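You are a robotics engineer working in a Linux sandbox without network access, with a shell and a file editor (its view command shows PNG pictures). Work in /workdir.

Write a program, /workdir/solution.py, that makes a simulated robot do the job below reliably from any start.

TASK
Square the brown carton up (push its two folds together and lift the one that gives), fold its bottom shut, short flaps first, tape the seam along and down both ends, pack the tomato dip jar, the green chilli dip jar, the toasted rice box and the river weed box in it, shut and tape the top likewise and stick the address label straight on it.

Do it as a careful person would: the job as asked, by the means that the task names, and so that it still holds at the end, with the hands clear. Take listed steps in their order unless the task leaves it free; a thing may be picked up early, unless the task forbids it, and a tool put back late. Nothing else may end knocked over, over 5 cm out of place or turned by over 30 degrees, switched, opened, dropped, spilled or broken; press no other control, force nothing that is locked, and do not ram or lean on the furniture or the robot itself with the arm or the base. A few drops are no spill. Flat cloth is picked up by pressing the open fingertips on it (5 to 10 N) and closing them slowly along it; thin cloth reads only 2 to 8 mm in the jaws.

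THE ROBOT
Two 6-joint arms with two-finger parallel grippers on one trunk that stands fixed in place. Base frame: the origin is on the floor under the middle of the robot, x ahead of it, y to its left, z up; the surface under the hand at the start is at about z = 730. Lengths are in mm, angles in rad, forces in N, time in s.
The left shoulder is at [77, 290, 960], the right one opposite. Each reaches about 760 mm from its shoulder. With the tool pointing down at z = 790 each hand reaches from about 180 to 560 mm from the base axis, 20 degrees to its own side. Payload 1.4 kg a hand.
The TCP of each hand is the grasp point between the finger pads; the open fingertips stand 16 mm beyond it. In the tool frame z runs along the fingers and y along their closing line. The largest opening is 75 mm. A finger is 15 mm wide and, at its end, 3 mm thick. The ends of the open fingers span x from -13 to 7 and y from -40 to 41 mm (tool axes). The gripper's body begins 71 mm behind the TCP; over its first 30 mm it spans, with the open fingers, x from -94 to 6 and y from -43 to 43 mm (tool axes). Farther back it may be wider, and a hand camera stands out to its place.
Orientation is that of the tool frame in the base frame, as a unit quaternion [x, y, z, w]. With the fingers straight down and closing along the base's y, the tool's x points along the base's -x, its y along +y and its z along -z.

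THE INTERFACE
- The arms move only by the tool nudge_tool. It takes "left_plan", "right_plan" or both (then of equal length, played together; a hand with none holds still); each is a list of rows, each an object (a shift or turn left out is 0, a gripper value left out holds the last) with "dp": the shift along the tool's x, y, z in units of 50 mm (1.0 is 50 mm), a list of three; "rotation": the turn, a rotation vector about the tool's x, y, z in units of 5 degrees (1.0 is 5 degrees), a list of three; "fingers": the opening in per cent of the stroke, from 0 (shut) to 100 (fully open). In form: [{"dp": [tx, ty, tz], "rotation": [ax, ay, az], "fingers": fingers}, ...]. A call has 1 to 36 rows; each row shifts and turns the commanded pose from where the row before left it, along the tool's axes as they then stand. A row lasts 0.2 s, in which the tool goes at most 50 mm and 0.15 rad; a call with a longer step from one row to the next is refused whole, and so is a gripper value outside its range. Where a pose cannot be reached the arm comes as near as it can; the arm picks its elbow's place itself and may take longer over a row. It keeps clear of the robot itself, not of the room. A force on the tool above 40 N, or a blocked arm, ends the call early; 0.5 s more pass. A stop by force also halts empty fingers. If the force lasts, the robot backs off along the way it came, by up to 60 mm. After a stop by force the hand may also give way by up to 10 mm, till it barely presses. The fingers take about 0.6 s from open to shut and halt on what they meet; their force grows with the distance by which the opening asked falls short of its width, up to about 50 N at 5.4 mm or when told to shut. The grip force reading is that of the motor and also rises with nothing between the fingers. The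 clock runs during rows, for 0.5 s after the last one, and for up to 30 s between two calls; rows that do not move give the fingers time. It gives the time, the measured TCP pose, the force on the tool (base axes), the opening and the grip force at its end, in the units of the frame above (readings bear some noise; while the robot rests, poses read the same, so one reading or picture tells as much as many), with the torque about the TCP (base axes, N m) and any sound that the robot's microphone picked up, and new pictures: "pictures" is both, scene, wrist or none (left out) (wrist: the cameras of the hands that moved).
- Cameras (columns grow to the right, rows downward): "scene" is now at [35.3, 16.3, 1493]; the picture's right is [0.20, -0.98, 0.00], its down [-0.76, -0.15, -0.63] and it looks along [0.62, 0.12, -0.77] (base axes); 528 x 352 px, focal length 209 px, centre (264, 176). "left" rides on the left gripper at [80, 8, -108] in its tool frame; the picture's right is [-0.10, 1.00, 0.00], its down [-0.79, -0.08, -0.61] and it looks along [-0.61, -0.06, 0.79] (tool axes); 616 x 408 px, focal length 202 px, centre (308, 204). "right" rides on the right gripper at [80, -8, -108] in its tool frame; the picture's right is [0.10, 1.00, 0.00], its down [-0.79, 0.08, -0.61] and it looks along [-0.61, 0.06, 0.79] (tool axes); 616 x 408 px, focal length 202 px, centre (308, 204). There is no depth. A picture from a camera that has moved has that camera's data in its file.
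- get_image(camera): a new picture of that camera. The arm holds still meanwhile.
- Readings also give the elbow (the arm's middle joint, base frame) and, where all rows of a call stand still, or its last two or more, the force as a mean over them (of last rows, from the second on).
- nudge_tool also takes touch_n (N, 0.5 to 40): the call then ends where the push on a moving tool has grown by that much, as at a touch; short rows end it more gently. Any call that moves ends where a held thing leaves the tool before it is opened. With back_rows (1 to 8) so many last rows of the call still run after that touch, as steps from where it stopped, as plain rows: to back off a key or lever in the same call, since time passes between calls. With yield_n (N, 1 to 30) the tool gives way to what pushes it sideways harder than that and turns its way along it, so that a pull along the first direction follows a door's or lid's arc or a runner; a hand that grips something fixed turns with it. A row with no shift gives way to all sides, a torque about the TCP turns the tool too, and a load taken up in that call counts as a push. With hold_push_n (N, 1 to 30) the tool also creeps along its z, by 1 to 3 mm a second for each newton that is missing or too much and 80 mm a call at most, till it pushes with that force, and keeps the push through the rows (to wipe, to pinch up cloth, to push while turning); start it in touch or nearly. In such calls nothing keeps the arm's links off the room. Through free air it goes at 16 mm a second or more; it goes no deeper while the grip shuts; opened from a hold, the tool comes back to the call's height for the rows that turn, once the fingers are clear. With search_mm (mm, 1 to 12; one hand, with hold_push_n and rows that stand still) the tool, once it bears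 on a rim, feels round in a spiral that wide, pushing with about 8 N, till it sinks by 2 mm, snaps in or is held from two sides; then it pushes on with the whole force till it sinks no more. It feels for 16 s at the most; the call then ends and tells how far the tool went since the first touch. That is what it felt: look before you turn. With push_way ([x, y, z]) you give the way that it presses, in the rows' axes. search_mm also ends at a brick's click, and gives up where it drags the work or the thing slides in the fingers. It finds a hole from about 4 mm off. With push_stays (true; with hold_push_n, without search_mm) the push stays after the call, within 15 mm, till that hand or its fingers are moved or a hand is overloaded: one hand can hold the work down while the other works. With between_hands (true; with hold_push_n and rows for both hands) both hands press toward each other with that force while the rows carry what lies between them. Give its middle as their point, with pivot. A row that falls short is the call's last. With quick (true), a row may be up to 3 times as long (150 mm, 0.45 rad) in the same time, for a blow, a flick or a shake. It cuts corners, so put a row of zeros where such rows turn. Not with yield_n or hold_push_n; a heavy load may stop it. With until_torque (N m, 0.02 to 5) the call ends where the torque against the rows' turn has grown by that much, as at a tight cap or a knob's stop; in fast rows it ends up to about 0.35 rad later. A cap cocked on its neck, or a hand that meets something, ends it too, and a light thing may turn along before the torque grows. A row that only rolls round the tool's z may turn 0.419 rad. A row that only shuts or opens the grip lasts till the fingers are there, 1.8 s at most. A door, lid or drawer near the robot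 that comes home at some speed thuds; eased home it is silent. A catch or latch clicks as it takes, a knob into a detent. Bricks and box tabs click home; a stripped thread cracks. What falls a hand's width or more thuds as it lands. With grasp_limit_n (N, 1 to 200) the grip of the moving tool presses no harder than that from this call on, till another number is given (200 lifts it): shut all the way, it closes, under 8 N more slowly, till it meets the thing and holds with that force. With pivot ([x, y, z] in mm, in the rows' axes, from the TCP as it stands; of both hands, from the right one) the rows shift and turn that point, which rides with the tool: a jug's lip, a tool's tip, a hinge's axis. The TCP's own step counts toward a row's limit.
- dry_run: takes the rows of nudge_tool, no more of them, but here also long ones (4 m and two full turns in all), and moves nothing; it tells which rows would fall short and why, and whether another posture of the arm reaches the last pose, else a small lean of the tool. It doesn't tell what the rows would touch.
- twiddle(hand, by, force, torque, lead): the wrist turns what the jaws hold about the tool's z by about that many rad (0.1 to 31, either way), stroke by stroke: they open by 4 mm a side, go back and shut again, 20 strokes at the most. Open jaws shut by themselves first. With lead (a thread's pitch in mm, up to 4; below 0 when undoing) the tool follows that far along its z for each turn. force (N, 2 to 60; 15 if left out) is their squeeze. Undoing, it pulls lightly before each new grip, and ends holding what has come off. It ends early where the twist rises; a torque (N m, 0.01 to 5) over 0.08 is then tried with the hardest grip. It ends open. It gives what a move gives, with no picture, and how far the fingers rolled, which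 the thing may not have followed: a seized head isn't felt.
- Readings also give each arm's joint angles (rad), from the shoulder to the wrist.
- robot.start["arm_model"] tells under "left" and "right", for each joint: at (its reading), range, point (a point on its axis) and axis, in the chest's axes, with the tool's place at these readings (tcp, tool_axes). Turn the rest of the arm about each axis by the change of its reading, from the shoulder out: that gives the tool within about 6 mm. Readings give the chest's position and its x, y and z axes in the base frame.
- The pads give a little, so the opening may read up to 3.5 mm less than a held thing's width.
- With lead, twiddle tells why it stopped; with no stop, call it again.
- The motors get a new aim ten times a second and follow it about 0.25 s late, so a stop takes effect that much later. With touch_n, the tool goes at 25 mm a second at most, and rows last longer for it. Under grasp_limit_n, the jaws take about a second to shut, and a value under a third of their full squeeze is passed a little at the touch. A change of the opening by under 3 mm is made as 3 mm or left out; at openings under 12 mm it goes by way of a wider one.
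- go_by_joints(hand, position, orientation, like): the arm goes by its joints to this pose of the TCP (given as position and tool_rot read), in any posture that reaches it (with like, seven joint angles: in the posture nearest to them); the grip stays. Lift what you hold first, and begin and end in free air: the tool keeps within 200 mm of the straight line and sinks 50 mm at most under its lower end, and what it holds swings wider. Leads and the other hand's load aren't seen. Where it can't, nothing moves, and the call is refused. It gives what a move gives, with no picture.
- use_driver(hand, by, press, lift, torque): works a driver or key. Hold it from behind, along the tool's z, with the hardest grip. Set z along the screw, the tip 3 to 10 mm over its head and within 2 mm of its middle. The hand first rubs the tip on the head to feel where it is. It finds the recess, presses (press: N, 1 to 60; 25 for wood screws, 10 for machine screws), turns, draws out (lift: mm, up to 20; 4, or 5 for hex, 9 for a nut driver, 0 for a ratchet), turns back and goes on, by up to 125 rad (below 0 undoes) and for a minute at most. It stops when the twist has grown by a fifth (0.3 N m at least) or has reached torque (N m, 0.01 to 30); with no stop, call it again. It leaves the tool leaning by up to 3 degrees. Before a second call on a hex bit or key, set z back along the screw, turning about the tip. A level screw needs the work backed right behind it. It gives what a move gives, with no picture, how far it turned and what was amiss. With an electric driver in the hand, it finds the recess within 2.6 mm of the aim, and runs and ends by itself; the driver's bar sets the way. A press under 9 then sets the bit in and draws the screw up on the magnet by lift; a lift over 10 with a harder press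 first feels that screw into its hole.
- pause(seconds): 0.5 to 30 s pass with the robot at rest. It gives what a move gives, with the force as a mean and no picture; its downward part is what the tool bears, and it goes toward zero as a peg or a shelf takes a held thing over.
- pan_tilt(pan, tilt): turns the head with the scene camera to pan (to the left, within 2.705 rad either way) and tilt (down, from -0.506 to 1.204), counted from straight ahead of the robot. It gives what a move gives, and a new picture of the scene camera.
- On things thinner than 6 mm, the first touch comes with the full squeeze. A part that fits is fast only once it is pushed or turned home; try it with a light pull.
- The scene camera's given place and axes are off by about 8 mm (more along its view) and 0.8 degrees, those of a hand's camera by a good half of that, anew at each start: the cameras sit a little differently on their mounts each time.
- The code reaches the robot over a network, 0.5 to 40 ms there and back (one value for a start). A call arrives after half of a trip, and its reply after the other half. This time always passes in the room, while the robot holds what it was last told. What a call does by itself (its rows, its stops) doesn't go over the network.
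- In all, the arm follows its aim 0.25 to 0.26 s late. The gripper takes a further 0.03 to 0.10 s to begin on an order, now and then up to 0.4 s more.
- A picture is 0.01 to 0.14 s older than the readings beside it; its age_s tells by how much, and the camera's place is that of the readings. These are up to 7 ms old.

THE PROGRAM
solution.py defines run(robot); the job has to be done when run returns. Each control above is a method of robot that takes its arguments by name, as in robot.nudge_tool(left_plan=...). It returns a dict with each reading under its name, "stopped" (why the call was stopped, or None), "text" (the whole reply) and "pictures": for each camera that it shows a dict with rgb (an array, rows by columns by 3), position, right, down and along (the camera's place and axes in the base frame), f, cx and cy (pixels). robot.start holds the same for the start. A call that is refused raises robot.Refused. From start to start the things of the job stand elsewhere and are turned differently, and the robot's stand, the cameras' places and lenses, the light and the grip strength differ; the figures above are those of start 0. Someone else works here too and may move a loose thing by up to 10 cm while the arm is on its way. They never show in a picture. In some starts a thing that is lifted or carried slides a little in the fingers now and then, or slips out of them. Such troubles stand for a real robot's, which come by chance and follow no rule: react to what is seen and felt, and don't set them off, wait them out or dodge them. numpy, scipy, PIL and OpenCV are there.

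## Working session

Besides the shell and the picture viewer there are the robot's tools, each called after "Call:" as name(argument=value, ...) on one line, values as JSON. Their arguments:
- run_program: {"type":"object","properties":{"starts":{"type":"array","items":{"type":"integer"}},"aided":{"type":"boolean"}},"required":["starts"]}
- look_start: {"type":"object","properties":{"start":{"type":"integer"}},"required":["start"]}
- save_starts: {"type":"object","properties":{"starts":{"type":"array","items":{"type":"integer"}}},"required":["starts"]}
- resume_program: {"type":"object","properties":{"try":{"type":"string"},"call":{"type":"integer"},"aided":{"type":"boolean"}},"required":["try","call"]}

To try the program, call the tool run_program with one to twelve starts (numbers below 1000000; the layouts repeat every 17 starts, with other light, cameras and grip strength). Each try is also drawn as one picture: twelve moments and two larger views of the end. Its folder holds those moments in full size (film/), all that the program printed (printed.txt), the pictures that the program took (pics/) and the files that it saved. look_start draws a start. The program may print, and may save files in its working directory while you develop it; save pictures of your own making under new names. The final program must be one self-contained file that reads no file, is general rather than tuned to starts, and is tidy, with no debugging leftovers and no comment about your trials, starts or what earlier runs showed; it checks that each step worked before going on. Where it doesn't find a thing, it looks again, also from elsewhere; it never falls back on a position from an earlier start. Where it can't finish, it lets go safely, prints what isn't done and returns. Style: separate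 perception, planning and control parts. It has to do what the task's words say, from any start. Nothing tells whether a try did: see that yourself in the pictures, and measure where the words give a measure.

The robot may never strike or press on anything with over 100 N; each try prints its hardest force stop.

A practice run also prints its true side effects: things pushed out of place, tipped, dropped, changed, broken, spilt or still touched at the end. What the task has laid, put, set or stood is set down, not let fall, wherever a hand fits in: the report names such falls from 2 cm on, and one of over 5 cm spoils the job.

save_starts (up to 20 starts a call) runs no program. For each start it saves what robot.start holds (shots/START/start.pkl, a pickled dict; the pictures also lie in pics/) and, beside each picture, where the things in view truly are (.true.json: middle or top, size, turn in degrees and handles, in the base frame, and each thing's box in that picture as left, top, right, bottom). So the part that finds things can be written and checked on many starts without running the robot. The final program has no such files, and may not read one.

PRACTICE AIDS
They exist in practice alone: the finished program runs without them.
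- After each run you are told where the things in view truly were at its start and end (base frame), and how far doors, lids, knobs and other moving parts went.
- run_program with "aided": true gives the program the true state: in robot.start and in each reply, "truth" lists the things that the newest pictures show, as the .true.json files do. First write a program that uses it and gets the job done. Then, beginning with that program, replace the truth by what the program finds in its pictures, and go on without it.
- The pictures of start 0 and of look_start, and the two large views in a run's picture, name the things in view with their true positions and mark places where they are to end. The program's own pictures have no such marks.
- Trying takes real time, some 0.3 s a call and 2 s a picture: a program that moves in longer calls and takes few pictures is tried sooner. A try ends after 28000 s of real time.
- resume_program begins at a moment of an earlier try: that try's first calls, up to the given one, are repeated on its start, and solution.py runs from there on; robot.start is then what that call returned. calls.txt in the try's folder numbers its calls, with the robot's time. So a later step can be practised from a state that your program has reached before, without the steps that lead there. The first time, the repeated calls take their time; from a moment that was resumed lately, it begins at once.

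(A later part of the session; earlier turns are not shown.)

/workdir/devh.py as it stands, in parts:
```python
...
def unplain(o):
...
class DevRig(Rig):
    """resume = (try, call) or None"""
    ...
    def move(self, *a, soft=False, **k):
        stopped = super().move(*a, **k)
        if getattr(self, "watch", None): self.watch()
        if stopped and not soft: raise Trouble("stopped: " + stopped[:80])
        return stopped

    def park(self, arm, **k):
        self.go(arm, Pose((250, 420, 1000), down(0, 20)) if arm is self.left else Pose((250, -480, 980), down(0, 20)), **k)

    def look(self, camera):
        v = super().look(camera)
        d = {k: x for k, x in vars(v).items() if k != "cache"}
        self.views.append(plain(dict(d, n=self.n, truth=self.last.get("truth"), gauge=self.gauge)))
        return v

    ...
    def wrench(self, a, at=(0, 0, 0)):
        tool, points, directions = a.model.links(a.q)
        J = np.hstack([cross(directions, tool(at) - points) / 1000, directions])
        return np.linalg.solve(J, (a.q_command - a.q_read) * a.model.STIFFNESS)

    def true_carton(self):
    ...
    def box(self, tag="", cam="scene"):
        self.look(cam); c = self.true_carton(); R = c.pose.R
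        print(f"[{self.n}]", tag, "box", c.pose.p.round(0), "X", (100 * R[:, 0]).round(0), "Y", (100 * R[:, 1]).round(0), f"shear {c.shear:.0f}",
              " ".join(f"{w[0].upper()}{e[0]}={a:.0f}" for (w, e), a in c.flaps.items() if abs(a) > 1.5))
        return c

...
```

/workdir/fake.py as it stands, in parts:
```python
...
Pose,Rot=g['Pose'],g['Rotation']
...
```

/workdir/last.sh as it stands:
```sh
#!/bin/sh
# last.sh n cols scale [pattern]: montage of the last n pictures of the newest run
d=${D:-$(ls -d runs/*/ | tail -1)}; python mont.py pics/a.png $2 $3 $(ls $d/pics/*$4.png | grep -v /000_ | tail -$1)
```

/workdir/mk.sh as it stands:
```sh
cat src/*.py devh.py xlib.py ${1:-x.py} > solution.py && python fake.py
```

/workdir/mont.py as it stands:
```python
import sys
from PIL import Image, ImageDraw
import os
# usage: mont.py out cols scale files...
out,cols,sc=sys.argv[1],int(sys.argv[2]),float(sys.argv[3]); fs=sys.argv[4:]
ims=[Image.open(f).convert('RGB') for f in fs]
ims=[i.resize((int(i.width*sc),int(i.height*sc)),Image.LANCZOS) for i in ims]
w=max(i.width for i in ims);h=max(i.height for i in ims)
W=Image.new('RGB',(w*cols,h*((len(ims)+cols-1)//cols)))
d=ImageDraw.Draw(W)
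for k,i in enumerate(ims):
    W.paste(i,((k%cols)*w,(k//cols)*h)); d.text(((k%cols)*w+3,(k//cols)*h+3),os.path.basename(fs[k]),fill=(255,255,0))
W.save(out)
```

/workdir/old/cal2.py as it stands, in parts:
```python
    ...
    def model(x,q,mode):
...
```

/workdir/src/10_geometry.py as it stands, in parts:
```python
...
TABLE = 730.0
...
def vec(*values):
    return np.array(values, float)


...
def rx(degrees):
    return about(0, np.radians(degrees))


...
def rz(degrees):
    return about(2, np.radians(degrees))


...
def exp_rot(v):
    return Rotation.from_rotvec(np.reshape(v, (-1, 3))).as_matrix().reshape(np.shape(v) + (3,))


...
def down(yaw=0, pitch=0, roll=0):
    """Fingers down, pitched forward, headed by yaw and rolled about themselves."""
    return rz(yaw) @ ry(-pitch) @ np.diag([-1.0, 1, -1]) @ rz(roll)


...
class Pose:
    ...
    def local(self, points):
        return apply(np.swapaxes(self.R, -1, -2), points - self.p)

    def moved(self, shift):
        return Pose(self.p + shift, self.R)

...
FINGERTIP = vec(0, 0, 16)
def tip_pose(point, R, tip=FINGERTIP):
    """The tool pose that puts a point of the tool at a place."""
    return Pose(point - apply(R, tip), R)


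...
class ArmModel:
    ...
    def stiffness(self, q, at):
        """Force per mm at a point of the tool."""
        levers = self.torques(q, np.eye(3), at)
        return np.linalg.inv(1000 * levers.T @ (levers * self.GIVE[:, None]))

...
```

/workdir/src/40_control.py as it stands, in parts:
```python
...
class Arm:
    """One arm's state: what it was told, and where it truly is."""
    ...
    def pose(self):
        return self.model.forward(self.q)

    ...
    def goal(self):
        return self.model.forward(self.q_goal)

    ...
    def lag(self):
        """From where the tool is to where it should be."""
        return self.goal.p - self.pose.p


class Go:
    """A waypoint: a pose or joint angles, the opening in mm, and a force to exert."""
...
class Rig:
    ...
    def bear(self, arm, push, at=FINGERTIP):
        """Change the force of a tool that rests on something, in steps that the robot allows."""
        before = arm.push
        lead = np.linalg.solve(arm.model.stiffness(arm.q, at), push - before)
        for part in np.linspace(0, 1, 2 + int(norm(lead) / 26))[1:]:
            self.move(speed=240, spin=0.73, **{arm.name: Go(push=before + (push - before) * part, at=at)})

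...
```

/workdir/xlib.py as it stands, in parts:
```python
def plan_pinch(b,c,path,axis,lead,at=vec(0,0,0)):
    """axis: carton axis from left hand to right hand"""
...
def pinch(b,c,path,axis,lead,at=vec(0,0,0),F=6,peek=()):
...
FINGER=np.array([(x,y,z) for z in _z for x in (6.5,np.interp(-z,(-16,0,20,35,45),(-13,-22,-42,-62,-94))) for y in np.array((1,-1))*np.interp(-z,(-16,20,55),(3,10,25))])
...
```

View /workdir/pics/a.png

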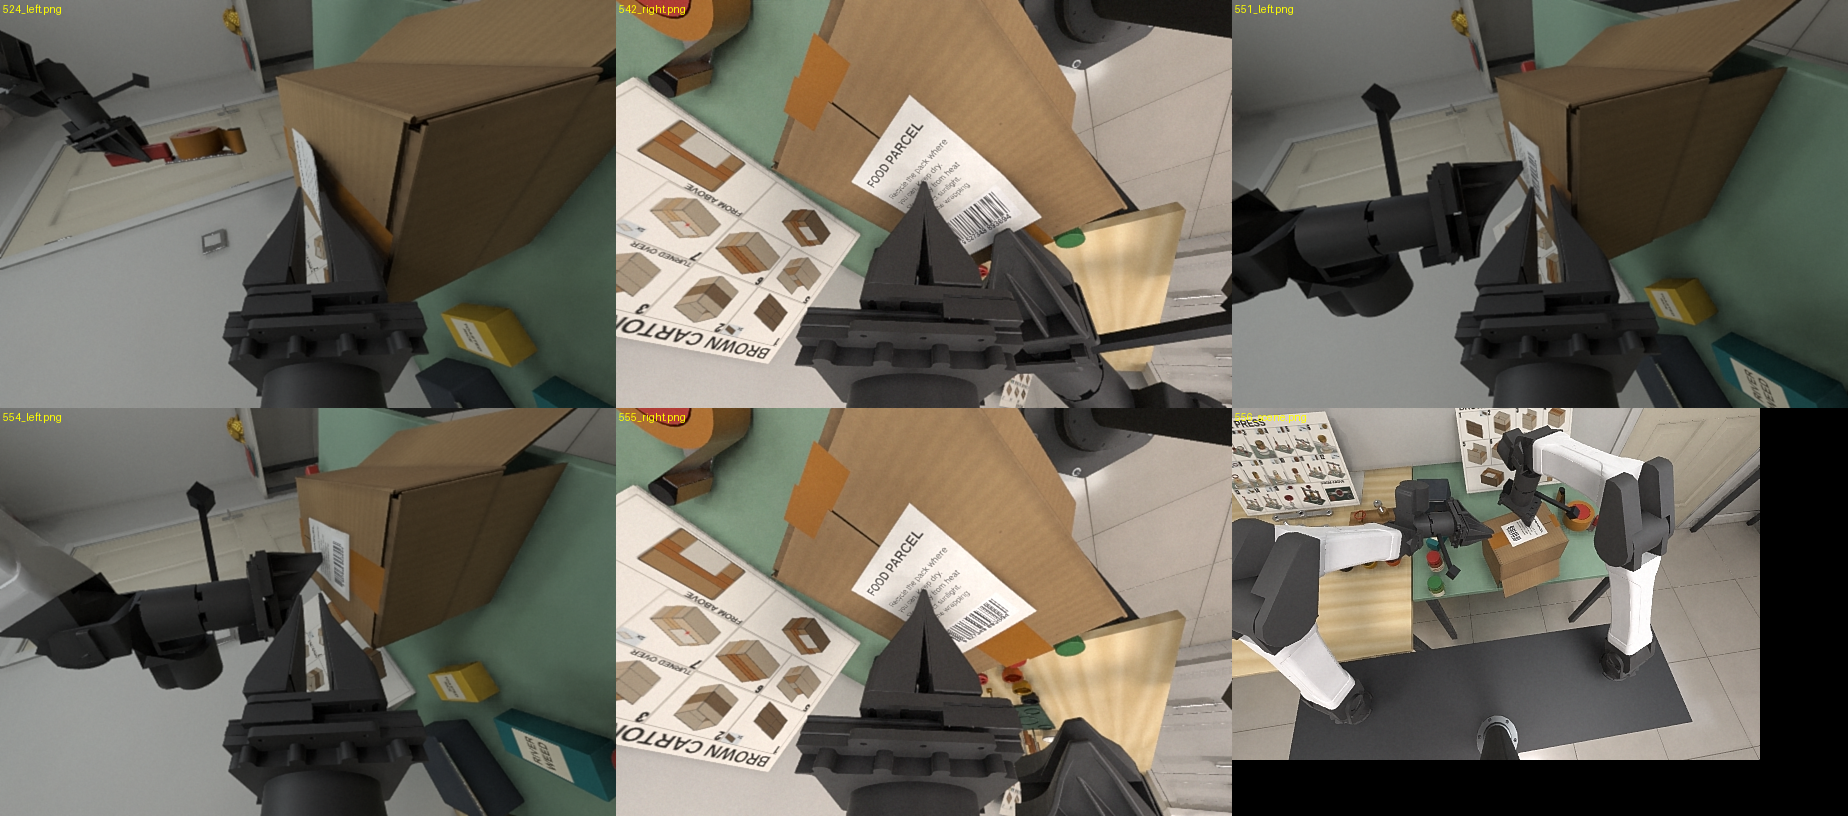

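```bash
cd /workdir
cat > x.py <<'E'
RESUME=('061_start5',487)
def main(b):
    L,R=b.left,b.right
    b.bear(R,0*Z); b.move(right=R.goal.moved(60*Z))
    c=b.box(); P0=c.pose; Xw=P0.R[:,0]
    path=[]
    for a,h in ((0,123.5),(0,150),(15,170),(30,175),(45,175),(60,165),(75,150),(90,110),(90,78.5)):
        path.append(Pose((*(P0.p[:2]+a/90*vec(40,0)),TABLE+h),exp_rot(-Xw*np.radians(a))@P0.R))
    print(path[-1].R[:,1])
    for lead in (L,R): plan_pinch(b,c,path,X,lead)
    pinch(b,c,path,X,L,F=8,peek=(1,4,7))
E
./mk.sh; python fake.py 5 v | cut -c1-150 | head -12
```

```text
Traceback (most recent call last):
  File "solution.py", line 1195, in run
    try: main(b)
         ~~~~^^^
  File "solution.py", line 1435, in main
    pinch(b,c,path,X,L,F=8,peek=(1,4,7))
    ~~~~~^^^^^^^^^^^^^^^^^^^^^^^^^^^^^^^
  File "solution.py", line 1237, in pinch
    b.move(**step(i,0,F,.6*(i<len(path)-1)),speed=90,spin=.5)
    ~~~~~~^^^^^^^^^^^^^^^^^^^^^^^^^^^^^^^^^^^^^^^^^^^^^^^^^^^
  File "solution.py", line 1090, in move
    stopped = super().move(*a, **k)
  File "solution.py", line 912, in move
    count = max(self.rows_needed(arm, steps[arm][-1], leg, speed / 5, spin / 5)
  File "solution.py", line 912, in <genexpr>
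    count = max(self.rows_needed(arm, steps[arm][-1], leg, speed / 5, spin / 5)
                ~~~~~~~~~~~~~~~~^^^^^^^^^^^^^^^^^^^^^^^^^^^^^^^^^^^^^^^^^^^^^^^
  File "solution.py", line 944, in rows_needed
    joints = self.joints_along(arm, q, leg, parts)
  File "solution.py", line 938, in joints_along
    raise Trouble(f"the {arm.name} hand cannot reach a place")
Trouble: the left hand cannot reach a place
calls 506

   !! ik left [408.7  -5.2 853.6] -0.0 [0.37, 0.85, 2.26, -1.54, 0.64, 0.67]
calls 506
[490]  box [ 449. -154.  852.] X [ 26. -96.  -0.] Y [   2.    1. -100.] shear 89 Fb=89 Ft=-27 Rb=90 Bb=90 Lb=90
[-1.  -0.3 -0. ]
left a 0.0 s 320.0 merit -0.02
right a 35.0 s -40.0 merit 1.0
left a 35.0 s 0.0 merit 1.0
right a -35.0 s 100.0 merit -0.09
left a 0.0 s 320.0 merit -0.02
right a 35.0 s -40.0 merit 1.0
   !! ik left [408.7  -5.2 853.6] -0.0 [0.37, 0.85, 2.26, -1.54, 0.64, 0.67]
   anchor left 0.3
   anchor right 0.0
[495] near | L tip[418.2 -40.  853.6] lag[ 0.  0. -0.] F[ 1. -1. -0.] w66.0 | R tip[ 474.7 -273.2  842.1] lag[ 0.2 -0.   0.1] F[-0.  1. -0.] w0.0
```

```bash
cd /workdir && cat > x.py <<'E'
RESUME=('061_start5',487)
def main(b):
    L,R=b.left,b.right
    b.bear(R,0*Z); b.move(right=R.goal.moved(60*Z))
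    c=b.box(); P0=c.pose; Xw=P0.R[:,0]; at=vec(0,11,-55); A=P0(at); away=P0.R[:,2]
    path=[]
    for a,d,h in ((0,0,0),(10,5,25),(25,15,50),(45,30,72),(70,45,80),(80,55,60),(85,70,40),(90,80,21)):
        Rm=exp_rot(-Xw*np.radians(a))@P0.R; path.append(Pose(A+d*away+h*Z-Rm@at,Rm))
    pinch(b,c,path,X,None,at,F=4,peek=(1,2,3,4,5,6,7))
E
./mk.sh; python fake.py 5 v | cut -c1-150 | head -4
```

```text
ok
calls 515
[490]  box [ 449. -154.  852.] X [ 26. -96.  -0.] Y [   2.    1. -100.] shear 89 Fb=89 Ft=-27 Rb=90 Bb=90 Lb=90
left a 35.0 s 0.0 merit 1.0
right a 35.0 s -40.0 merit 1.0
   anchor left 0.0
```

Call:
resume_program(try="061_start5", call=487, aided=true)

```text
start 5: the program ran to its end; ended at 551 s after 31 calls; force stops 0; side effects: carton back bottom is still touched; picture: runs/062_start5/film.png
truly, at the start (base frame, mm): brown carton middle [442.0, -131.0, 732.0], turned -83.0 degrees; tomato dip jar middle [474.0, 133.0, 763.0], turned -75.0 degrees; brown carton inside top [400.0, -136.0, 808.0], turned -83.0 degrees; green chilli dip jar middle [381.0, 132.0, 763.0], turned -157.0 degrees; toasted rice box middle [627.0, 25.0, 750.0], turned 73.0 degrees; river weed box middle [582.0, 121.0, 747.0], turned -123.0 degrees; address label middle [736.0, 132.0, 805.0], turned -97.0 degrees; brown carton left bottom flap middle [356.0, -112.0, 738.0], turned to 0.0 degrees (shut 90.0, open 0.0); brown carton front bottom flap middle [356.0, -142.0, 732.0], turned to 0.0 degrees (shut 90.0, open 0.0); brown carton left wall middle [438.0, -101.0, 738.0], turned to 2.0 degrees (shut 90.0, open 0.0); brown carton back bottom flap middle [376.0, -291.0, 741.0], turned to 0.0 degrees (shut 90.0, open 0.0); black die middle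 [516.0, 440.0, 742.0], turned -90.0 degrees; brass die middle [516.0, 360.0, 742.0], turned -90.0 degrees; brown carton back wall middle [461.0, -280.0, 741.0], turned to 178.0 degrees (shut 90.0, open 0.0); brown carton left top flap middle [520.0, -91.0, 738.0], turned to 0.0 degrees (shut 90.0, open 0.0); brown carton front top flap middle [528.0, -120.0, 732.0], turned to 0.0 degrees (shut 90.0, open 0.0)
truly, at the end (base frame, mm): brown carton middle [379.0, -141.0, 868.0], turned -75.0 degrees; tomato dip jar middle [474.0, 133.0, 763.0], turned -75.0 degrees; brown carton inside top [451.0, -114.0, 910.0], turned -75.0 degrees; green chilli dip jar middle [381.0, 132.0, 763.0], turned -157.0 degrees; toasted rice box middle [627.0, 25.0, 750.0], turned 73.0 degrees; river weed box middle [582.0, 121.0, 747.0], turned -123.0 degrees; address label middle [454.0, -113.0, 920.0], turned -163.0 degrees; brown carton left bottom flap middle [433.0, -49.0, 900.0], turned to 89.7 degrees (shut 90.0, open 0.0); brown carton left wall middle [427.0, -20.0, 849.0], turned to 89.2 degrees (shut 90.0, open 0.0); brown carton right wall middle [480.0, -223.0, 889.0], turned to 89.2 degrees (shut 90.0, open 0.0); brown carton right top flap middle [485.0, -238.0, 808.0], turned to 0.5 degrees (shut 90.0, open 0.0); brown carton back bottom flap middle [488.0, -104.0, 918.0], turned to 89.5 degrees (shut 90.0, open 0.0); brown carton front bottom flap middle [413.0, -122.0, 916.0], turned to 89.3 degrees (shut 90.0, open 0.0); brown carton back wall middle [528.0, -103.0, 871.0], turned to 90.8 degrees (shut 90.0, open 0.0); brown carton right bottom flap middle [468.0, -179.0, 926.0], turned to 89.7 degrees (shut 90.0, open 0.0); brown carton left top flap middle [432.0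, -35.0, 768.0], turned to 0.5 degrees (shut 90.0, open 0.0)
truly, parts that move: brown carton left bottom flap turns from 90 (shut) to 0 (open) degrees: 0 at the start, 0 to 89.7 on the way, 89.7 at the end; brown carton front bottom flap turns from 90 (shut) to 0 (open) degrees: 0 at the start, 0 to 89.6 on the way, 89.3 at the end; brown carton left wall turns from 90 (shut) to 0 (open) degrees: 2 at the start, 2 to 89.2 on the way, 89.2 at the end; brown carton back bottom flap turns from 90 (shut) to 0 (open) degrees: 0 at the start, 0 to 89.6 on the way, 89.5 at the end; brown carton back wall turns from 90 (shut) to 0 (open) degrees: 178 at the start, 90.8 to 178 on the way, 90.8 at the end; brown carton left top flap turns from 90 (shut) to 0 (open) degrees: 0 at the start, 0 to 0.5 on the way, 0.5 at the end; brown carton front top flap turns from 90 (shut) to 0 (open) degrees: 0 at the start, -26.9 to 0 on the way, -26.9 at the end; light switch rocker turns from -7 (shut) to 7 (open) degrees: 7 at the start, 7 to 7 on the way, 7 at the end
3.6 -3.6] F[-1.  5.  0.] w0.0 | R tip[ 427.3 -274.9  835.7] lag[ 1.2 -1.9 -2.5] F[-0. -3.  0.] w0.0
[501]  box [ 449. -154.  852.] X [ 26. -97.   0.] Y [   3.    1. -100.] shear 89 Fb=89 Ft=-27 Rb=90 Bb=90 Lb=90
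[502]  | L tip[376.9 -62.4 860.4] lag[-0.6  4.2 -0.8] F[-2.  3. -2.] w0.0 | R tip[ 432.4 -274.7  862.2] lag[ 0.9 -0.8 -3.9] F[ 1. -4. -1.] w0.0
[503] 1 box [ 449. -154.  852.] X [ 27. -96.   0.] Y [   3.    1. -100.] shear 89 Fb=89 Ft=-27 Rb=90 Bb=90 Lb=90
      want [ 456. -153.  867.] [-14.  -4. -99.]
[504]  | L tip[386.6 -60.1 887.9] lag[-0.7  4.5 -3.1] F[-2.  4. -1.] w0.0 | R tip[ 442.4 -272.8  888.4] lag[ 0.5 -0.1 -4.9] F[ 0. -4. -0.] w0.0
[505] 2 box [ 449. -155.  852.] X [ 27. -96.  -0.] Y [   3.    1. -100.] shear 89 Fb=89 Ft=-27 Rb=90 Bb=90 Lb=90
      want [ 464. -150.  878.] [-39. -10. -92.]
[506]  | L tip[400.7 -64.7 920. ] lag[ -0.3  13.1 -12.7] F[-1. -0. -2.] w0.0 | R tip[ 452.8 -258.6  908.7] lag[  4.7 -10.3  -2.8] F[-2.  0. -0.] w0.0
[507] 3 box [ 451. -149.  852.] X [ 28. -96.   0.] Y [   3.    1. -100.] shear 89 Fb=89 Ft=-27 Rb=90 Bb=90 Lb=90
      want [ 471. -148.  882.] [-67. -18. -72.]
[508]  | L tip[417.5 -59.9 933.3] lag[ -2.6  12.3 -17.7] F[-1.  1.  0.] w0.0 | R tip[ 466.7 -254.5  922.2] lag[  5.2 -10.5  -7.9] F[-0. -0.  0.] w0.0
[509] 4 box [ 451. -149.  852.] X [ 28. -96.   0.] Y [   3.    1. -100.] shear 89 Fb=89 Ft=-27 Rb=90 Bb=90 Lb=90
      want [ 469. -149.  873.] [-90. -25. -36.]
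[510]  | L tip[426.8 -57.1 912.9] lag[ -2.3  12.2 -17. ] F[-2. -0.  2.] w0.0 | R tip[ 475.2 -250.4  902.7] lag[  6.3 -11.9  -8.1] F[-2.  1.  1.] w0.0
[511] 5 box [ 451. -149.  852.] X [ 28. -96.   0.] Y [   3.    1. -100.] shear 89 Fb=89 Ft=-27 Rb=90 Bb=90 Lb=90
      want [ 471. -148.  849.] [-95. -26. -20.]
[512]  | L tip[440.8 -56.6 904.4] lag[ -1.8  15.6 -28.1] F[-1.  0.  2.] w0.0 | R tip[ 495.2 -246.2  901.3] lag[  0.8 -12.1 -26.4] F[ 0. -1.  3.] w0.0
[513] 6 box [ 452. -149.  852.] X [ 28. -96.  -0.] Y [   2.    1. -100.] shear 89 Fb=89 Ft=-27 Rb=90 Bb=90 Lb=90
      want [ 481. -146.  828.] [-96. -26. -11.]
[514]  | L tip[450.5 -59.  905.4] lag[ -1.8  20.6 -47.9] F[-3. -1.  5.] w0.0 | R tip[ 512.3 -243.9  902. ] lag[ -6.6 -11.8 -45.8] F[ 0. -1.  6.] w0.0
[515] 7 box [ 453. -149.  852.] X [ 27. -96.  -0.] Y [   2.    1. -100.] shear 89 Fb=89 Ft=-27 Rb=90 Bb=90 Lb=90
      want [ 486. -144.  808.] [-96. -26.  -2.]
[518] free box [ 448. -123.  869.] X [ 25. -95.  19.] Y [  6. -18. -98.] shear 89 Fb=89 Ft=-27 Rb=90 Bb=90 Lb=90
calls 518
```

```bash
cd /workdir && cat > forces.py <<'E'
from lib import *
def load(run,n):
    S=pickle.load(open(f'/workdir/runs/{run}/snaps.pkl','rb')); s=unplain(S[n]); A={}
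    for h in('left','right'):
        a=Arm(h,S['start']); vars(a).update(s[h]); vars(a).update(s['read'+h]); a.model.calibration=s['cal'][h]; A[h]=a
    return A['left'],A['right'],s
if __name__=='__main__':
    for n in map(int,sys.argv[2:]):
        L,R,s=load(sys.argv[1],n); o=f'{n}'
        for a in(L,R):
            K=a.model.stiffness(a.q,FINGERTIP); o+=f' {a.name} F{a.push+K@(a.goal(FINGERTIP)-a.pose(FINGERTIP))} wrench{DevRig.wrench(None,a,FINGERTIP)[:3]} z{a.pose.R[:,2]*100}'
        print(o)
E
python forces.py 062_start5 498 499 500 502 504 506 508; grep -n "" runs/029_start5/printed.txt | sed -n 1,40p | cut -c1-200 | head -30
```

```text
498 left F[-0.2  0.2  0.1] wrench[ 0.3 -0.9 -1. ] z[ 21.7 -78.9 -57.5] right F[-0.2 -0.  -0. ] wrench[0.2 0.3 1.3] z[ 14.5  88.6 -44.1]
499 left F[ 1.1 -3.5 -0.1] wrench[ 1.1 -0.7 -1.5] z[ 21.2 -79.3 -57.1] right F[-0.8  4.4 -0.6] wrench[0.4 0.7 0.2] z[ 14.6  88.6 -44.1]
500 left F[ 0.6 -2.2  0.3] wrench[ 1.8 -3.6 -0.4] z[ 21.9 -79.7 -56.2] right F[-0.6  3.3 -0.6] wrench[-0.1  3.  -0.1] z[ 13.6  88.8 -43.9]
502 left F[ 0.3 -0.9  1.8] wrench[ 1.5 -2.4  2.5] z[ 21.8 -79.7 -56.4] right F[-0.2  4.  -0.5] wrench[-0.6  5.3  0.8] z[ 14.3  89.1 -43.2]
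504 left F[ 0.4 -1.4  1.2] wrench[ 1.7 -2.8  1.4] z[ 21.8 -79.9 -56. ] right F[-0.1  4.4 -0.7] wrench[-3.4  8.4  0.7] z[ 14.2  89.2 -43. ]
506 left F[-0.3  2.   1. ] wrench[ 6.4 -0.6  1.9] z[ 22.8 -81.7 -53. ] right F[-0.3 -0.2  0.2] wrench[-6.6  6.5  1.5] z[ 10.7  89.9 -42.5]
508 left F[-0.3  0.7 -0.1] wrench[ 6.3 -1.7  0.2] z[ 23.4 -81.9 -52.4] right F[ 0.7  0.4 -1. ] wrench[-1.3  2.9 -0.8] z[ 11.4  89.8 -42.6]
1:[53]  box [ 429. -107.  809.] X [ 13. -99.  -0.] Y [99. 13. -0.] shear 87 
2:0.0 50.0 180.0 -28.0 0.3401801654666272
3:[58] pre | L tip[ 303.6 -100.9  896.6] lag[-0.   0.3  0.4] F[-1.  0. -0.] w70.0 | R tip[ 250.8 -479.2  937.2] lag[-0.8 -0.8 -3.2] F[ 1. -1. -0.] w0.0
4:[60] at box [ 429. -107.  809.] X [ 13. -99.  -0.] Y [99. 13. -0.] shear 87 
5:[62] grip | L tip[ 346.9 -138.9  918.3] lag[-0.8  1.3 -5. ] F[ 0. -1. -0.] w2.8 | R tip[ 250.7 -479.2  937.2] lag[-0.7 -0.8 -3.2] F[ 1. -0. -0.] w0.0
6:[63] gripped box [ 427. -105.  815.] X [ 11. -99.  -0.] Y [ 99.  11. -10.] shear 85 Bb=-20
7:[65] 1/3 box [ 449. -119.  910.] X [ 51. -82.  26.] Y [ 84.  41. -37.] shear 84 Bb=-6
8:[67] 2/3 box [ 444. -146.  920.] X [ 86. -44.  26.] Y [ 45.  41. -79.] shear 83 Bb=-6
9:[69] above box [ 445. -178.  869.] X [100.  -1.   0.] Y [  1.  15. -99.] shear 83 Bb=-7
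10:[69]  | L tip[ 477.5 -110.3  977.1] lag[ 2.1 -3.1  1.6] F[-3.  4. -3.] w2.6 | R tip[ 250.7 -479.   937.2] lag[-0.7 -1.  -3.2] F[ 1. -1.  0.] w0.0
11:[74] down box [ 445. -191.  854.] X [100.  -0.  -0.] Y [  -0.   -0. -100.] shear 80 
12:[74]  | L tip[ 482.  -115.3  953.9] lag[ -2.5   1.9 -10.2] F[ 1. -2.  7.] w2.8 | R tip[ 250.7 -479.2  937.1] lag[-0.7 -0.8 -3.1] F[ 0.  0. -1.] w0.0
13:[76] open box [ 445. -191.  854.] X [100.  -0.  -0.] Y [  -0.   -0. -100.] shear 80 Bb=-4
14:[78] off box [ 445. -190.  854.] X [100.   0.  -0.] Y [  -0.   -0. -100.] shear 80 Bb=-4
15:calls 78
```

```bash
cd /workdir && cat > x.py <<'E'
RESUME=('062_start5',501)
def main(b):
    L,R=b.left,b.right
    c=b.box(); P0=c.pose; Xw=P0.R[:,0]; away=P0.R[:,2]; G={a:a.goal for a in(L,R)}; n={L:Xw,R:-Xw}
    def go(d,h,F,sp=40): b.move(**{a.name:Go(G[a].moved(d*away+h*Z),push=F*n[a]+.4*Z) for a in(L,R)},speed=sp)
    def say(t):
        b.look('scene'); c=b.true_carton(); print(f'[{b.n}]',t,c.pose.p.round(0),'X',(100*c.pose.R[:,0]).round(0),'Y',(100*c.pose.R[:,1]).round(0),*[c.pose.local(a.pose(FINGERTIP)).round(0) for a in(L,R)],*[a.lag.round(0) for a in (L,R)])
    go(0,0,7); go(0,0,10); say('pinch')
    for d,h in ((2,12),(5,25),(15,50),(30,72),(45,85)): go(d,h,10); say((d,h))
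E
./mk.sh
```

```text
ok
calls 515
```

Call:
resume_program(try="062_start5", call=501, aided=true)

```text
start 5: the program ran to its end; ended at 550 s after 14 calls; force stops 0; side effects: none; picture: runs/063_start5/film.png
truly, at the start (base frame, mm): brown carton middle [442.0, -131.0, 732.0], turned -83.0 degrees; tomato dip jar middle [474.0, 133.0, 763.0], turned -75.0 degrees; brown carton inside top [400.0, -136.0, 808.0], turned -83.0 degrees; green chilli dip jar middle [381.0, 132.0, 763.0], turned -157.0 degrees; toasted rice box middle [627.0, 25.0, 750.0], turned 73.0 degrees; river weed box middle [582.0, 121.0, 747.0], turned -123.0 degrees; address label middle [736.0, 132.0, 805.0], turned -97.0 degrees; brown carton left bottom flap middle [356.0, -112.0, 738.0], turned to 0.0 degrees (shut 90.0, open 0.0); brown carton front bottom flap middle [356.0, -142.0, 732.0], turned to 0.0 degrees (shut 90.0, open 0.0); brown carton left wall middle [438.0, -101.0, 738.0], turned to 2.0 degrees (shut 90.0, open 0.0); brown carton back bottom flap middle [376.0, -291.0, 741.0], turned to 0.0 degrees (shut 90.0, open 0.0); black die middle [516.0, 440.0, 742.0], turned -90.0 degrees; brass die middle [516.0, 360.0, 742.0], turned -90.0 degrees; brown carton back wall middle [461.0, -280.0, 741.0], turned to 178.0 degrees (shut 90.0, open 0.0); brown carton left top flap middle [520.0, -91.0, 738.0], turned to 0.0 degrees (shut 90.0, open 0.0); brown carton front top flap middle [528.0, -120.0, 732.0], turned to 0.0 degrees (shut 90.0, open 0.0)
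truly, at the end (base frame, mm): brown carton middle [428.0, -134.0, 885.0], turned -56.0 degrees; tomato dip jar middle [474.0, 133.0, 763.0], turned -75.0 degrees; green chilli dip jar middle [381.0, 132.0, 763.0], turned -157.0 degrees; toasted rice box middle [627.0, 25.0, 750.0], turned 73.0 degrees; river weed box middle [582.0, 121.0, 747.0], turned -123.0 degrees; address label middle [471.0, -107.0, 805.0], turned -65.0 degrees; brown carton front top flap middle [359.0, -180.0, 903.0], turned to -26.6 degrees (shut 90.0, open 0.0); brown carton front bottom flap middle [468.0, -107.0, 847.0], turned to 89.3 degrees (shut 90.0, open 0.0); brown carton right wall middle [488.0, -223.0, 809.0], turned to 89.2 degrees (shut 90.0, open 0.0); brown carton right top flap middle [419.0, -269.0, 809.0], turned to 0.7 degrees (shut 90.0, open 0.0); brown carton left bottom flap middle [426.0, -53.0, 809.0], turned to 89.7 degrees (shut 90.0, open 0.0); brown carton left wall middle [368.0, -46.0, 808.0], turned to 89.2 degrees (shut 90.0, open 0.0); brown carton left top flap middle [300.0, -93.0, 808.0], turned to 0.5 degrees (shut 90.0, open 0.0); brown carton back bottom flap middle [469.0, -108.0, 770.0], turned to 89.4 degrees (shut 90.0, open 0.0); brown carton back wall middle [429.0, -136.0, 732.0], turned to 90.8 degrees (shut 90.0, open 0.0); brown carton back top flap middle [357.0, -184.0, 732.0], turned to 1.1 degrees (shut 90.0, open 0.0)
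truly, parts that move: brown carton left bottom flap turns from 90 (shut) to 0 (open) degrees: 0 at the start, 0 to 89.7 on the way, 89.7 at the end; brown carton front bottom flap turns from 90 (shut) to 0 (open) degrees: 0 at the start, 0 to 89.4 on the way, 89.3 at the end; brown carton left wall turns from 90 (shut) to 0 (open) degrees: 2 at the start, 2 to 89.2 on the way, 89.2 at the end; brown carton back bottom flap turns from 90 (shut) to 0 (open) degrees: 0 at the start, 0 to 89.5 on the way, 89.4 at the end; brown carton back wall turns from 90 (shut) to 0 (open) degrees: 178 at the start, 90.8 to 178 on the way, 90.8 at the end; brown carton left top flap turns from 90 (shut) to 0 (open) degrees: 0 at the start, 0 to 0.5 on the way, 0.5 at the end; brown carton front top flap turns from 90 (shut) to 0 (open) degrees: 0 at the start, -26.9 to 0 on the way, -26.6 at the end; brown carton right bottom flap turns from 90 (shut) to 0 (open) degrees: 89.7 at the start, 89.7 to 89.7 on the way, 89.7 at the end
[502]  box [ 449. -154.  852.] X [ 26. -97.  -0.] Y [   3.    1. -100.] shear 89 Fb=89 Ft=-27 Rb=90 Bb=90 Lb=90
[505] pinch [ 449. -153.  852.] X [ 27. -96.  -0.] Y [   3.    1. -100.] [-109.   14.  -51.] [113.  12. -52.] [ 0.  2. -2.] [-1. -1. -5.]
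[507] (2, 12) [ 450. -152.  857.] X [ 28. -96.  -1.] Y [  -3.   -0. -100.] [-109.   13.  -50.] [112.  10. -56.] [3. 2. 1.] [ 2. -1. -2.]
[509] (5, 25) [ 453. -151.  864.] X [ 29. -96.   0.] Y [-14.  -4. -99.] [-109.   13.  -49.] [112.  10. -56.] [4. 3. 2.] [ 2. -1. -3.]
[511] (15, 50) [ 462. -149.  874.] X [ 30. -95.   0.] Y [-37. -11. -92.] [-109.   12.  -48.] [112.   8. -56.] [3. 3. 4.] [ 1. -1. -4.]
[513] (30, 72) [ 422. -137.  809.] X [ 56. -83.   0.] Y [-83. -56.   0.] [ -64.  -20. -114.] [ 102.   41. -104.] [ -2.  20. -14.] [ 10. -25.  -6.]
[515] (45, 85) [ 422. -137.  809.] X [ 56. -83.   0.] Y [-83. -56.   0.] [ -55.  -31. -141.] [ 106.   29. -119.] [ -2.  25. -27.] [ 13. -25.  -8.]
calls 515
```

```bash
cd /workdir && cat > x.py <<'E'
RESUME=('063_start5',511)
def main(b):
    L,R=b.left,b.right
    c=b.true_carton(); away=vec(.965,.26,0); Xw=vec(.26,-.965,0); G={a:a.goal.moved(-15*away-50*Z) for a in(L,R)}; n={L:Xw,R:-Xw}
    def go(d,h,F,sp=40): b.move(**{a.name:Go(G[a].moved(d*away+h*Z),push=F*n[a]+.4*Z) for a in(L,R)},speed=sp)
    def say(t):
        b.look('scene'); c=b.true_carton(); print(f'[{b.n}]',t,c.pose.p.round(0),'X',(100*c.pose.R[:,0]).round(0),'Y',(100*c.pose.R[:,1]).round(0),*[c.pose.local(a.pose(FINGERTIP)).round(0) for a in(L,R)],*[a.lag.round(0) for a in (L,R)])
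    b.look('left'); b.look('right')
    for d,h in ((19,55),(23,60),(26,65),(30,72),(45,85)): go(d,h,10); say((d,h))
E
./mk.sh
```

```text
ok
calls 523
```

Call:
resume_program(try="063_start5", call=511, aided=true)

```text
start 5: the program ran to its end; ended at 552 s after 12 calls; force stops 0; side effects: none; picture: runs/064_start5/film.png
truly, at the start (base frame, mm): brown carton middle [442.0, -131.0, 732.0], turned -83.0 degrees; tomato dip jar middle [474.0, 133.0, 763.0], turned -75.0 degrees; brown carton inside top [400.0, -136.0, 808.0], turned -83.0 degrees; green chilli dip jar middle [381.0, 132.0, 763.0], turned -157.0 degrees; toasted rice box middle [627.0, 25.0, 750.0], turned 73.0 degrees; river weed box middle [582.0, 121.0, 747.0], turned -123.0 degrees; address label middle [736.0, 132.0, 805.0], turned -97.0 degrees; brown carton left bottom flap middle [356.0, -112.0, 738.0], turned to 0.0 degrees (shut 90.0, open 0.0); brown carton front bottom flap middle [356.0, -142.0, 732.0], turned to 0.0 degrees (shut 90.0, open 0.0); brown carton left wall middle [438.0, -101.0, 738.0], turned to 2.0 degrees (shut 90.0, open 0.0); brown carton back bottom flap middle [376.0, -291.0, 741.0], turned to 0.0 degrees (shut 90.0, open 0.0); black die middle [516.0, 440.0, 742.0], turned -90.0 degrees; brass die middle [516.0, 360.0, 742.0], turned -90.0 degrees; brown carton back wall middle [461.0, -280.0, 741.0], turned to 178.0 degrees (shut 90.0, open 0.0); brown carton left top flap middle [520.0, -91.0, 738.0], turned to 0.0 degrees (shut 90.0, open 0.0); brown carton front top flap middle [528.0, -120.0, 732.0], turned to 0.0 degrees (shut 90.0, open 0.0)
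truly, at the end (base frame, mm): brown carton middle [456.0, -152.0, 885.0], turned -71.0 degrees; tomato dip jar middle [474.0, 133.0, 763.0], turned -75.0 degrees; green chilli dip jar middle [381.0, 132.0, 763.0], turned -157.0 degrees; toasted rice box middle [627.0, 25.0, 750.0], turned 73.0 degrees; river weed box middle [582.0, 121.0, 747.0], turned -123.0 degrees; address label middle [505.0, -137.0, 805.0], turned -80.0 degrees; brown carton front top flap middle [378.0, -179.0, 902.0], turned to -26.2 degrees (shut 90.0, open 0.0); brown carton right wall middle [491.0, -254.0, 809.0], turned to 89.2 degrees (shut 90.0, open 0.0); brown carton right top flap middle [413.0, -280.0, 809.0], turned to 0.7 degrees (shut 90.0, open 0.0); brown carton front bottom flap middle [502.0, -136.0, 847.0], turned to 89.3 degrees (shut 90.0, open 0.0); brown carton left wall middle [421.0, -52.0, 808.0], turned to 89.2 degrees (shut 90.0, open 0.0); brown carton left bottom flap middle [476.0, -73.0, 809.0], turned to 89.7 degrees (shut 90.0, open 0.0); brown carton left top flap middle [344.0, -79.0, 808.0], turned to 0.5 degrees (shut 90.0, open 0.0); brown carton back bottom flap middle [502.0, -138.0, 770.0], turned to 89.4 degrees (shut 90.0, open 0.0); brown carton back wall middle [457.0, -153.0, 732.0], turned to 90.8 degrees (shut 90.0, open 0.0); brown carton back top flap middle [375.0, -182.0, 733.0], turned to 1.2 degrees (shut 90.0, open 0.0)
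truly, parts that move: brown carton left bottom flap turns from 90 (shut) to 0 (open) degrees: 0 at the start, 0 to 89.7 on the way, 89.7 at the end; brown carton front bottom flap turns from 90 (shut) to 0 (open) degrees: 0 at the start, 0 to 89.4 on the way, 89.3 at the end; brown carton left wall turns from 90 (shut) to 0 (open) degrees: 2 at the start, 2 to 89.2 on the way, 89.2 at the end; brown carton back bottom flap turns from 90 (shut) to 0 (open) degrees: 0 at the start, 0 to 89.5 on the way, 89.4 at the end; brown carton back wall turns from 90 (shut) to 0 (open) degrees: 178 at the start, 90.8 to 178 on the way, 90.8 at the end; brown carton left top flap turns from 90 (shut) to 0 (open) degrees: 0 at the start, 0 to 0.5 on the way, 0.5 at the end; brown carton front top flap turns from 90 (shut) to 0 (open) degrees: 0 at the start, -26.9 to 0 on the way, -26.2 at the end; brown carton right wall turns from 90 (shut) to 0 (open) degrees: 89.2 at the start, 89.2 to 89.2 on the way, 89.2 at the end
[515] (19, 55) [ 464. -148.  876.] X [ 29. -96.   0.] Y [-44. -13. -89.] [-109.   12.  -47.] [112.  10. -56.] [2. 2. 3.] [ 2. -1. -3.]
[517] (23, 60) [ 467. -148.  876.] X [ 30. -96.   0.] Y [-51. -16. -85.] [-109.   11.  -47.] [111.  10. -55.] [3. 3. 3.] [ 1. -2. -3.]
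[519] (26, 65) [ 464. -149.  873.] X [ 29. -96.   0.] Y [-66. -20. -73.] [-109.    9.  -46.] [111.  10. -52.] [2. 3. 2.] [ 0. -1. -3.]
[521] (30, 72) [ 451. -154.  808.] X [ 33. -94.   0.] Y [-94. -33.  -0.] [ -94.   19. -119.] [  83.   33. -103.] [ -1.  19. -19.] [  9. -25.  -6.]
[523] (45, 85) [ 451. -154.  809.] X [ 33. -94.   0.] Y [-94. -33.  -0.] [ -87.    6. -142.] [  83.   21. -117.] [ -1.  25. -29.] [ 13. -25.  -7.]
calls 523
```

```bash
cd /workdir && ./last.sh 7 4 0.85
```

```text
(no output)
```

View /workdir/pics/a.png

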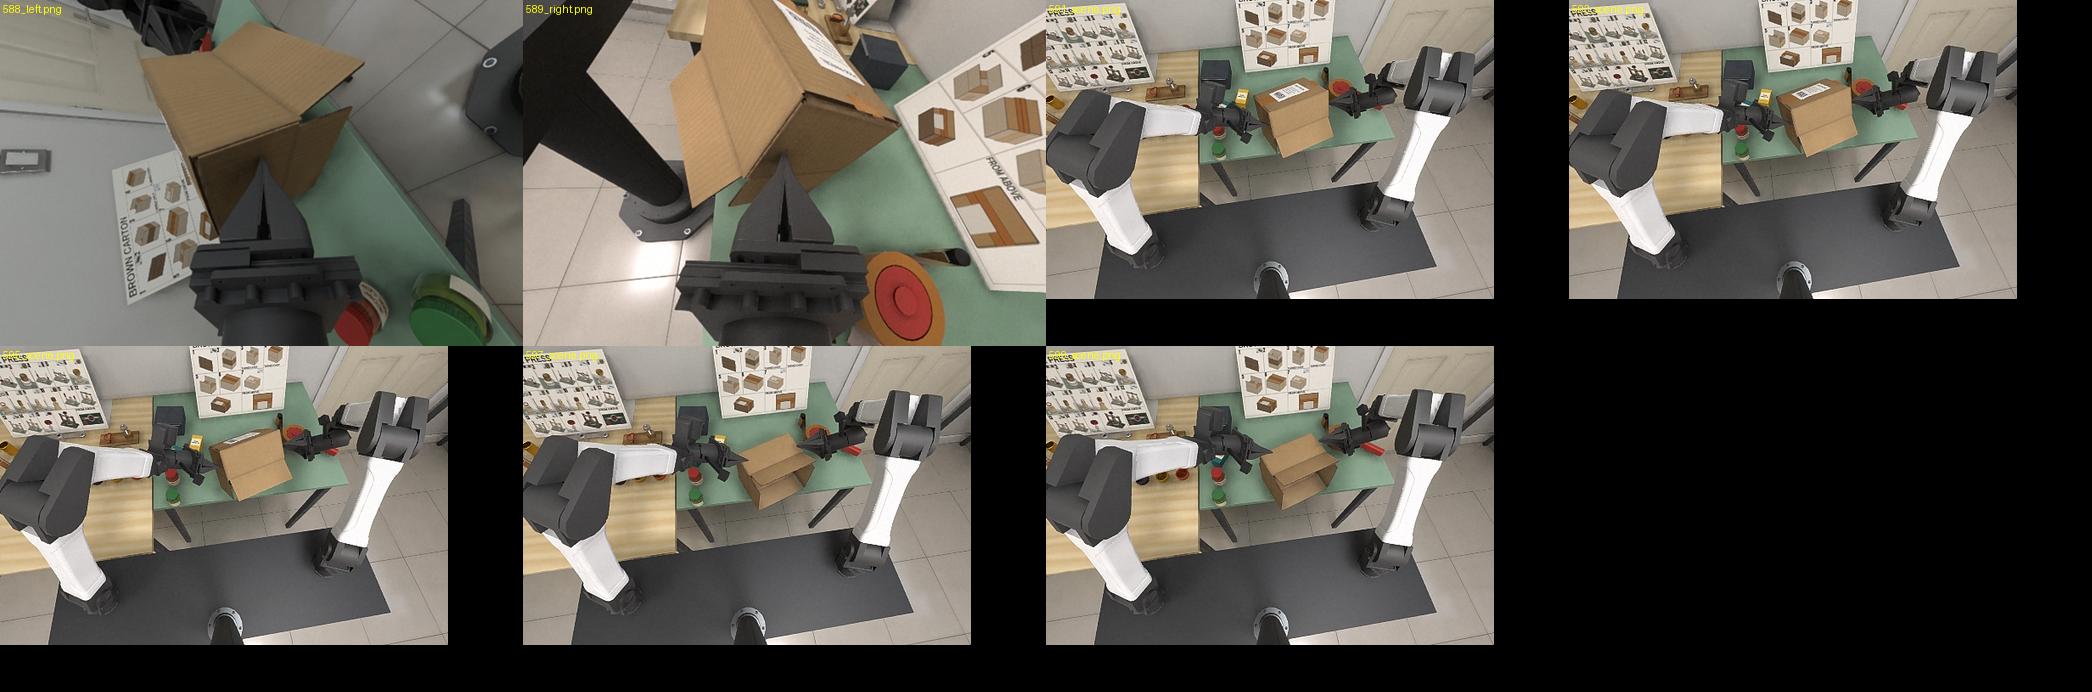

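```bash
cd /workdir && cat > x.py <<'E'
RESUME=('064_start5',523)
def main(b):
    L,R=b.left,b.right
    for a in(L,R): b.move(**{a.name:Go(a.goal.moved(50*Z),push=0*Z)})
    c=b.box(); b.park(L,carton=c,skip=('label',))
    for name,op,Rm in (('+x shut',0,down(20,35)),('-x shut',0,down(20,10)@rx(35)@rz(90)),('-x shut b',0,down(20,10)@rx(35)@rz(-90)),('y shut',0,down(20,10)@rx(35)),('y open',30,down(20,10)@rx(35))):
        c=b.true_carton(); at=c.pose((30,-25,-78.5)); F4=FINGER[:4]+np.sign(FINGER[:4,1:2])*Y*op/2; tip=F4[np.argmin((F4@Rm.T)[:,2])]; P=tip_pose(at,Rm,tip); w=c.pose.R[:,0]
        b.go(R,P.moved(25*Z),op,carton=c,skip=('label',)); b.move(right=P,speed=60); b.bear(R,-8*Z,tip); o=f'{name} {tip}'
        for d in (35,-35,0):
            p0=c.pose.p; l0=R.pose(tip); b.move(right=P.moved(d*w),speed=50); b.look('scene'); c=b.true_carton()
            o+=f' | tip {(R.pose(tip)-l0)@w:.0f} box {(c.pose.p-p0)@w:.0f} F {R.push+R.model.stiffness(R.q,tip)@(R.goal(tip)-R.pose(tip))}'
        print(o); b.bear(R,0*Z,tip); b.move(right=P.moved(25*Z))
E
./mk.sh
```

```text
ok
calls 595
```

Call:
resume_program(try="064_start5", call=523, aided=true)

```text
start 5: the program ran to its end; ended at 626 s after 73 calls; force stops 0; side effects: none; picture: runs/065_start5/film.png
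truly, at the start (base frame, mm): brown carton middle [442.0, -131.0, 732.0], turned -83.0 degrees; tomato dip jar middle [474.0, 133.0, 763.0], turned -75.0 degrees; brown carton inside top [400.0, -136.0, 808.0], turned -83.0 degrees; green chilli dip jar middle [381.0, 132.0, 763.0], turned -157.0 degrees; toasted rice box middle [627.0, 25.0, 750.0], turned 73.0 degrees; river weed box middle [582.0, 121.0, 747.0], turned -123.0 degrees; address label middle [736.0, 132.0, 805.0], turned -97.0 degrees; brown carton left bottom flap middle [356.0, -112.0, 738.0], turned to 0.0 degrees (shut 90.0, open 0.0); brown carton front bottom flap middle [356.0, -142.0, 732.0], turned to 0.0 degrees (shut 90.0, open 0.0); brown carton left wall middle [438.0, -101.0, 738.0], turned to 2.0 degrees (shut 90.0, open 0.0); brown carton back bottom flap middle [376.0, -291.0, 741.0], turned to 0.0 degrees (shut 90.0, open 0.0); black die middle [516.0, 440.0, 742.0], turned -90.0 degrees; brass die middle [516.0, 360.0, 742.0], turned -90.0 degrees; brown carton back wall middle [461.0, -280.0, 741.0], turned to 178.0 degrees (shut 90.0, open 0.0); brown carton left top flap middle [520.0, -91.0, 738.0], turned to 0.0 degrees (shut 90.0, open 0.0); brown carton front top flap middle [528.0, -120.0, 732.0], turned to 0.0 degrees (shut 90.0, open 0.0)
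truly, at the end (base frame, mm): brown carton middle [446.0, -111.0, 885.0], turned -74.0 degrees; tomato dip jar middle [474.0, 133.0, 763.0], turned -75.0 degrees; green chilli dip jar middle [381.0, 132.0, 763.0], turned -157.0 degrees; toasted rice box middle [627.0, 25.0, 750.0], turned 73.0 degrees; river weed box middle [582.0, 121.0, 747.0], turned -123.0 degrees; address label middle [496.0, -99.0, 805.0], turned -61.0 degrees; brown carton front bottom flap middle [493.0, -98.0, 847.0], turned to 89.0 degrees (shut 90.0, open 0.0); brown carton front top flap middle [366.0, -133.0, 902.0], turned to -26.2 degrees (shut 90.0, open 0.0); brown carton left bottom flap middle [470.0, -34.0, 809.0], turned to 89.6 degrees (shut 90.0, open 0.0); brown carton back bottom flap middle [493.0, -100.0, 770.0], turned to 89.0 degrees (shut 90.0, open 0.0); brown carton right top flap middle [395.0, -237.0, 809.0], turned to 0.7 degrees (shut 90.0, open 0.0); brown carton left wall middle [417.0, -9.0, 808.0], turned to 89.2 degrees (shut 90.0, open 0.0); brown carton back wall middle [446.0, -113.0, 732.0], turned to 90.8 degrees (shut 90.0, open 0.0); brown carton left top flap middle [338.0, -32.0, 808.0], turned to 0.5 degrees (shut 90.0, open 0.0); brown carton back top flap middle [363.0, -136.0, 733.0], turned to 1.2 degrees (shut 90.0, open 0.0); red tape gun middle [583.0, -437.0, 759.0], turned 48.0 degrees
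truly, parts that move: brown carton left bottom flap turns from 90 (shut) to 0 (open) degrees: 0 at the start, 0 to 89.7 on the way, 89.6 at the end; brown carton front bottom flap turns from 90 (shut) to 0 (open) degrees: 0 at the start, 0 to 89.3 on the way, 89 at the end; brown carton left wall turns from 90 (shut) to 0 (open) degrees: 2 at the start, 2 to 89.2 on the way, 89.2 at the end; brown carton back bottom flap turns from 90 (shut) to 0 (open) degrees: 0 at the start, 0 to 89.5 on the way, 89 at the end; brown carton back wall turns from 90 (shut) to 0 (open) degrees: 178 at the start, 90.8 to 178 on the way, 90.8 at the end; brown carton left top flap turns from 90 (shut) to 0 (open) degrees: 0 at the start, 0 to 0.5 on the way, 0.5 at the end; brown carton front top flap turns from 90 (shut) to 0 (open) degrees: 0 at the start, -26.9 to 0 on the way, -26.2 at the end; brown carton right wall turns from 90 (shut) to 0 (open) degrees: 89.2 at the start, 89.2 to 89.2 on the way, 89.2 at the end
[526]  box [ 451. -154.  809.] X [ 33. -94.   0.] Y [-94. -33.  -0.] shear 89 Fb=89 Ft=-26 Rb=90 Bb=89 Lb=90
   anchor left 0.6
   anchor right 0.3
+x shut [ 6.5  3.  16. ] | tip 17 box 16 F [ 1.  -2.5 -8.2] | tip -32 box -28 F [-1.4  2.8 -7.7] | tip 4 box 0 F [ 0.5 -1.6 -8. ]
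-x shut [ 6.5 -3.  16. ] | tip 18 box 16 F [ 0.9 -2.6 -8.3] | tip -39 box -36 F [-1.   2.2 -7.1] | tip 3 box -0 F [ 1.9 -2.6 -9.1]
-x shut b [-13.   3.  16.] | tip 26 box 23 F [ 0.1 -2.  -7.6] | tip -49 box -46 F [-0.6  2.4 -6.6] | tip 16 box 13 F [ 0.9 -1.7 -8. ]
y shut [ 6.5  3.  16. ] | tip 20 box 19 F [ 0.8 -2.7 -8.8] | tip -42 box -39 F [-0.8  2.2 -6.9] | tip 10 box 7 F [ 1.1 -2.2 -8.8]
y open [ 6.5 18.  16. ] | tip 18 box 17 F [ 0.9 -2.9 -9. ] | tip -39 box -35 F [-0.8  2.4 -6.9] | tip 3 box 0 F [ 1.7 -2.9 -9.2]
calls 596
```

```bash
cd /workdir && cat > x.py <<'E'
RESUME=('062_start5',501)
def main(b):
    L,R=b.left,b.right
    c=b.box(); P0=c.pose; Xw=P0.R[:,0]; away=P0.R[:,2]; G={a:a.goal for a in(L,R)}; n={L:Xw,R:-Xw}
    def go(d,h,F,sp=25): b.move(**{a.name:Go(G[a].moved(d*away+h*Z),push=F*n[a]+.4*Z) for a in(L,R)},speed=sp)
    def say(t):
        b.look('scene'); c=b.true_carton(); print(f'[{b.n}]',t,c.pose.p.round(0),'X',(100*c.pose.R[:,0]).round(0),'Y',(100*c.pose.R[:,1]).round(0),*[c.pose.local(a.pose(FINGERTIP)).round(0) for a in(L,R)],*[a.lag.round(0) for a in (L,R)])
    go(0,0,6); say('pinch')
    for d,h in ((2,12),(8,25),(25,42),(45,55),(55,60),(65,62),(75,62),(85,58),(95,45),(100,30)): go(d,h,6); say((d,h))
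E
./mk.sh
```

```text
ok
calls 524
```

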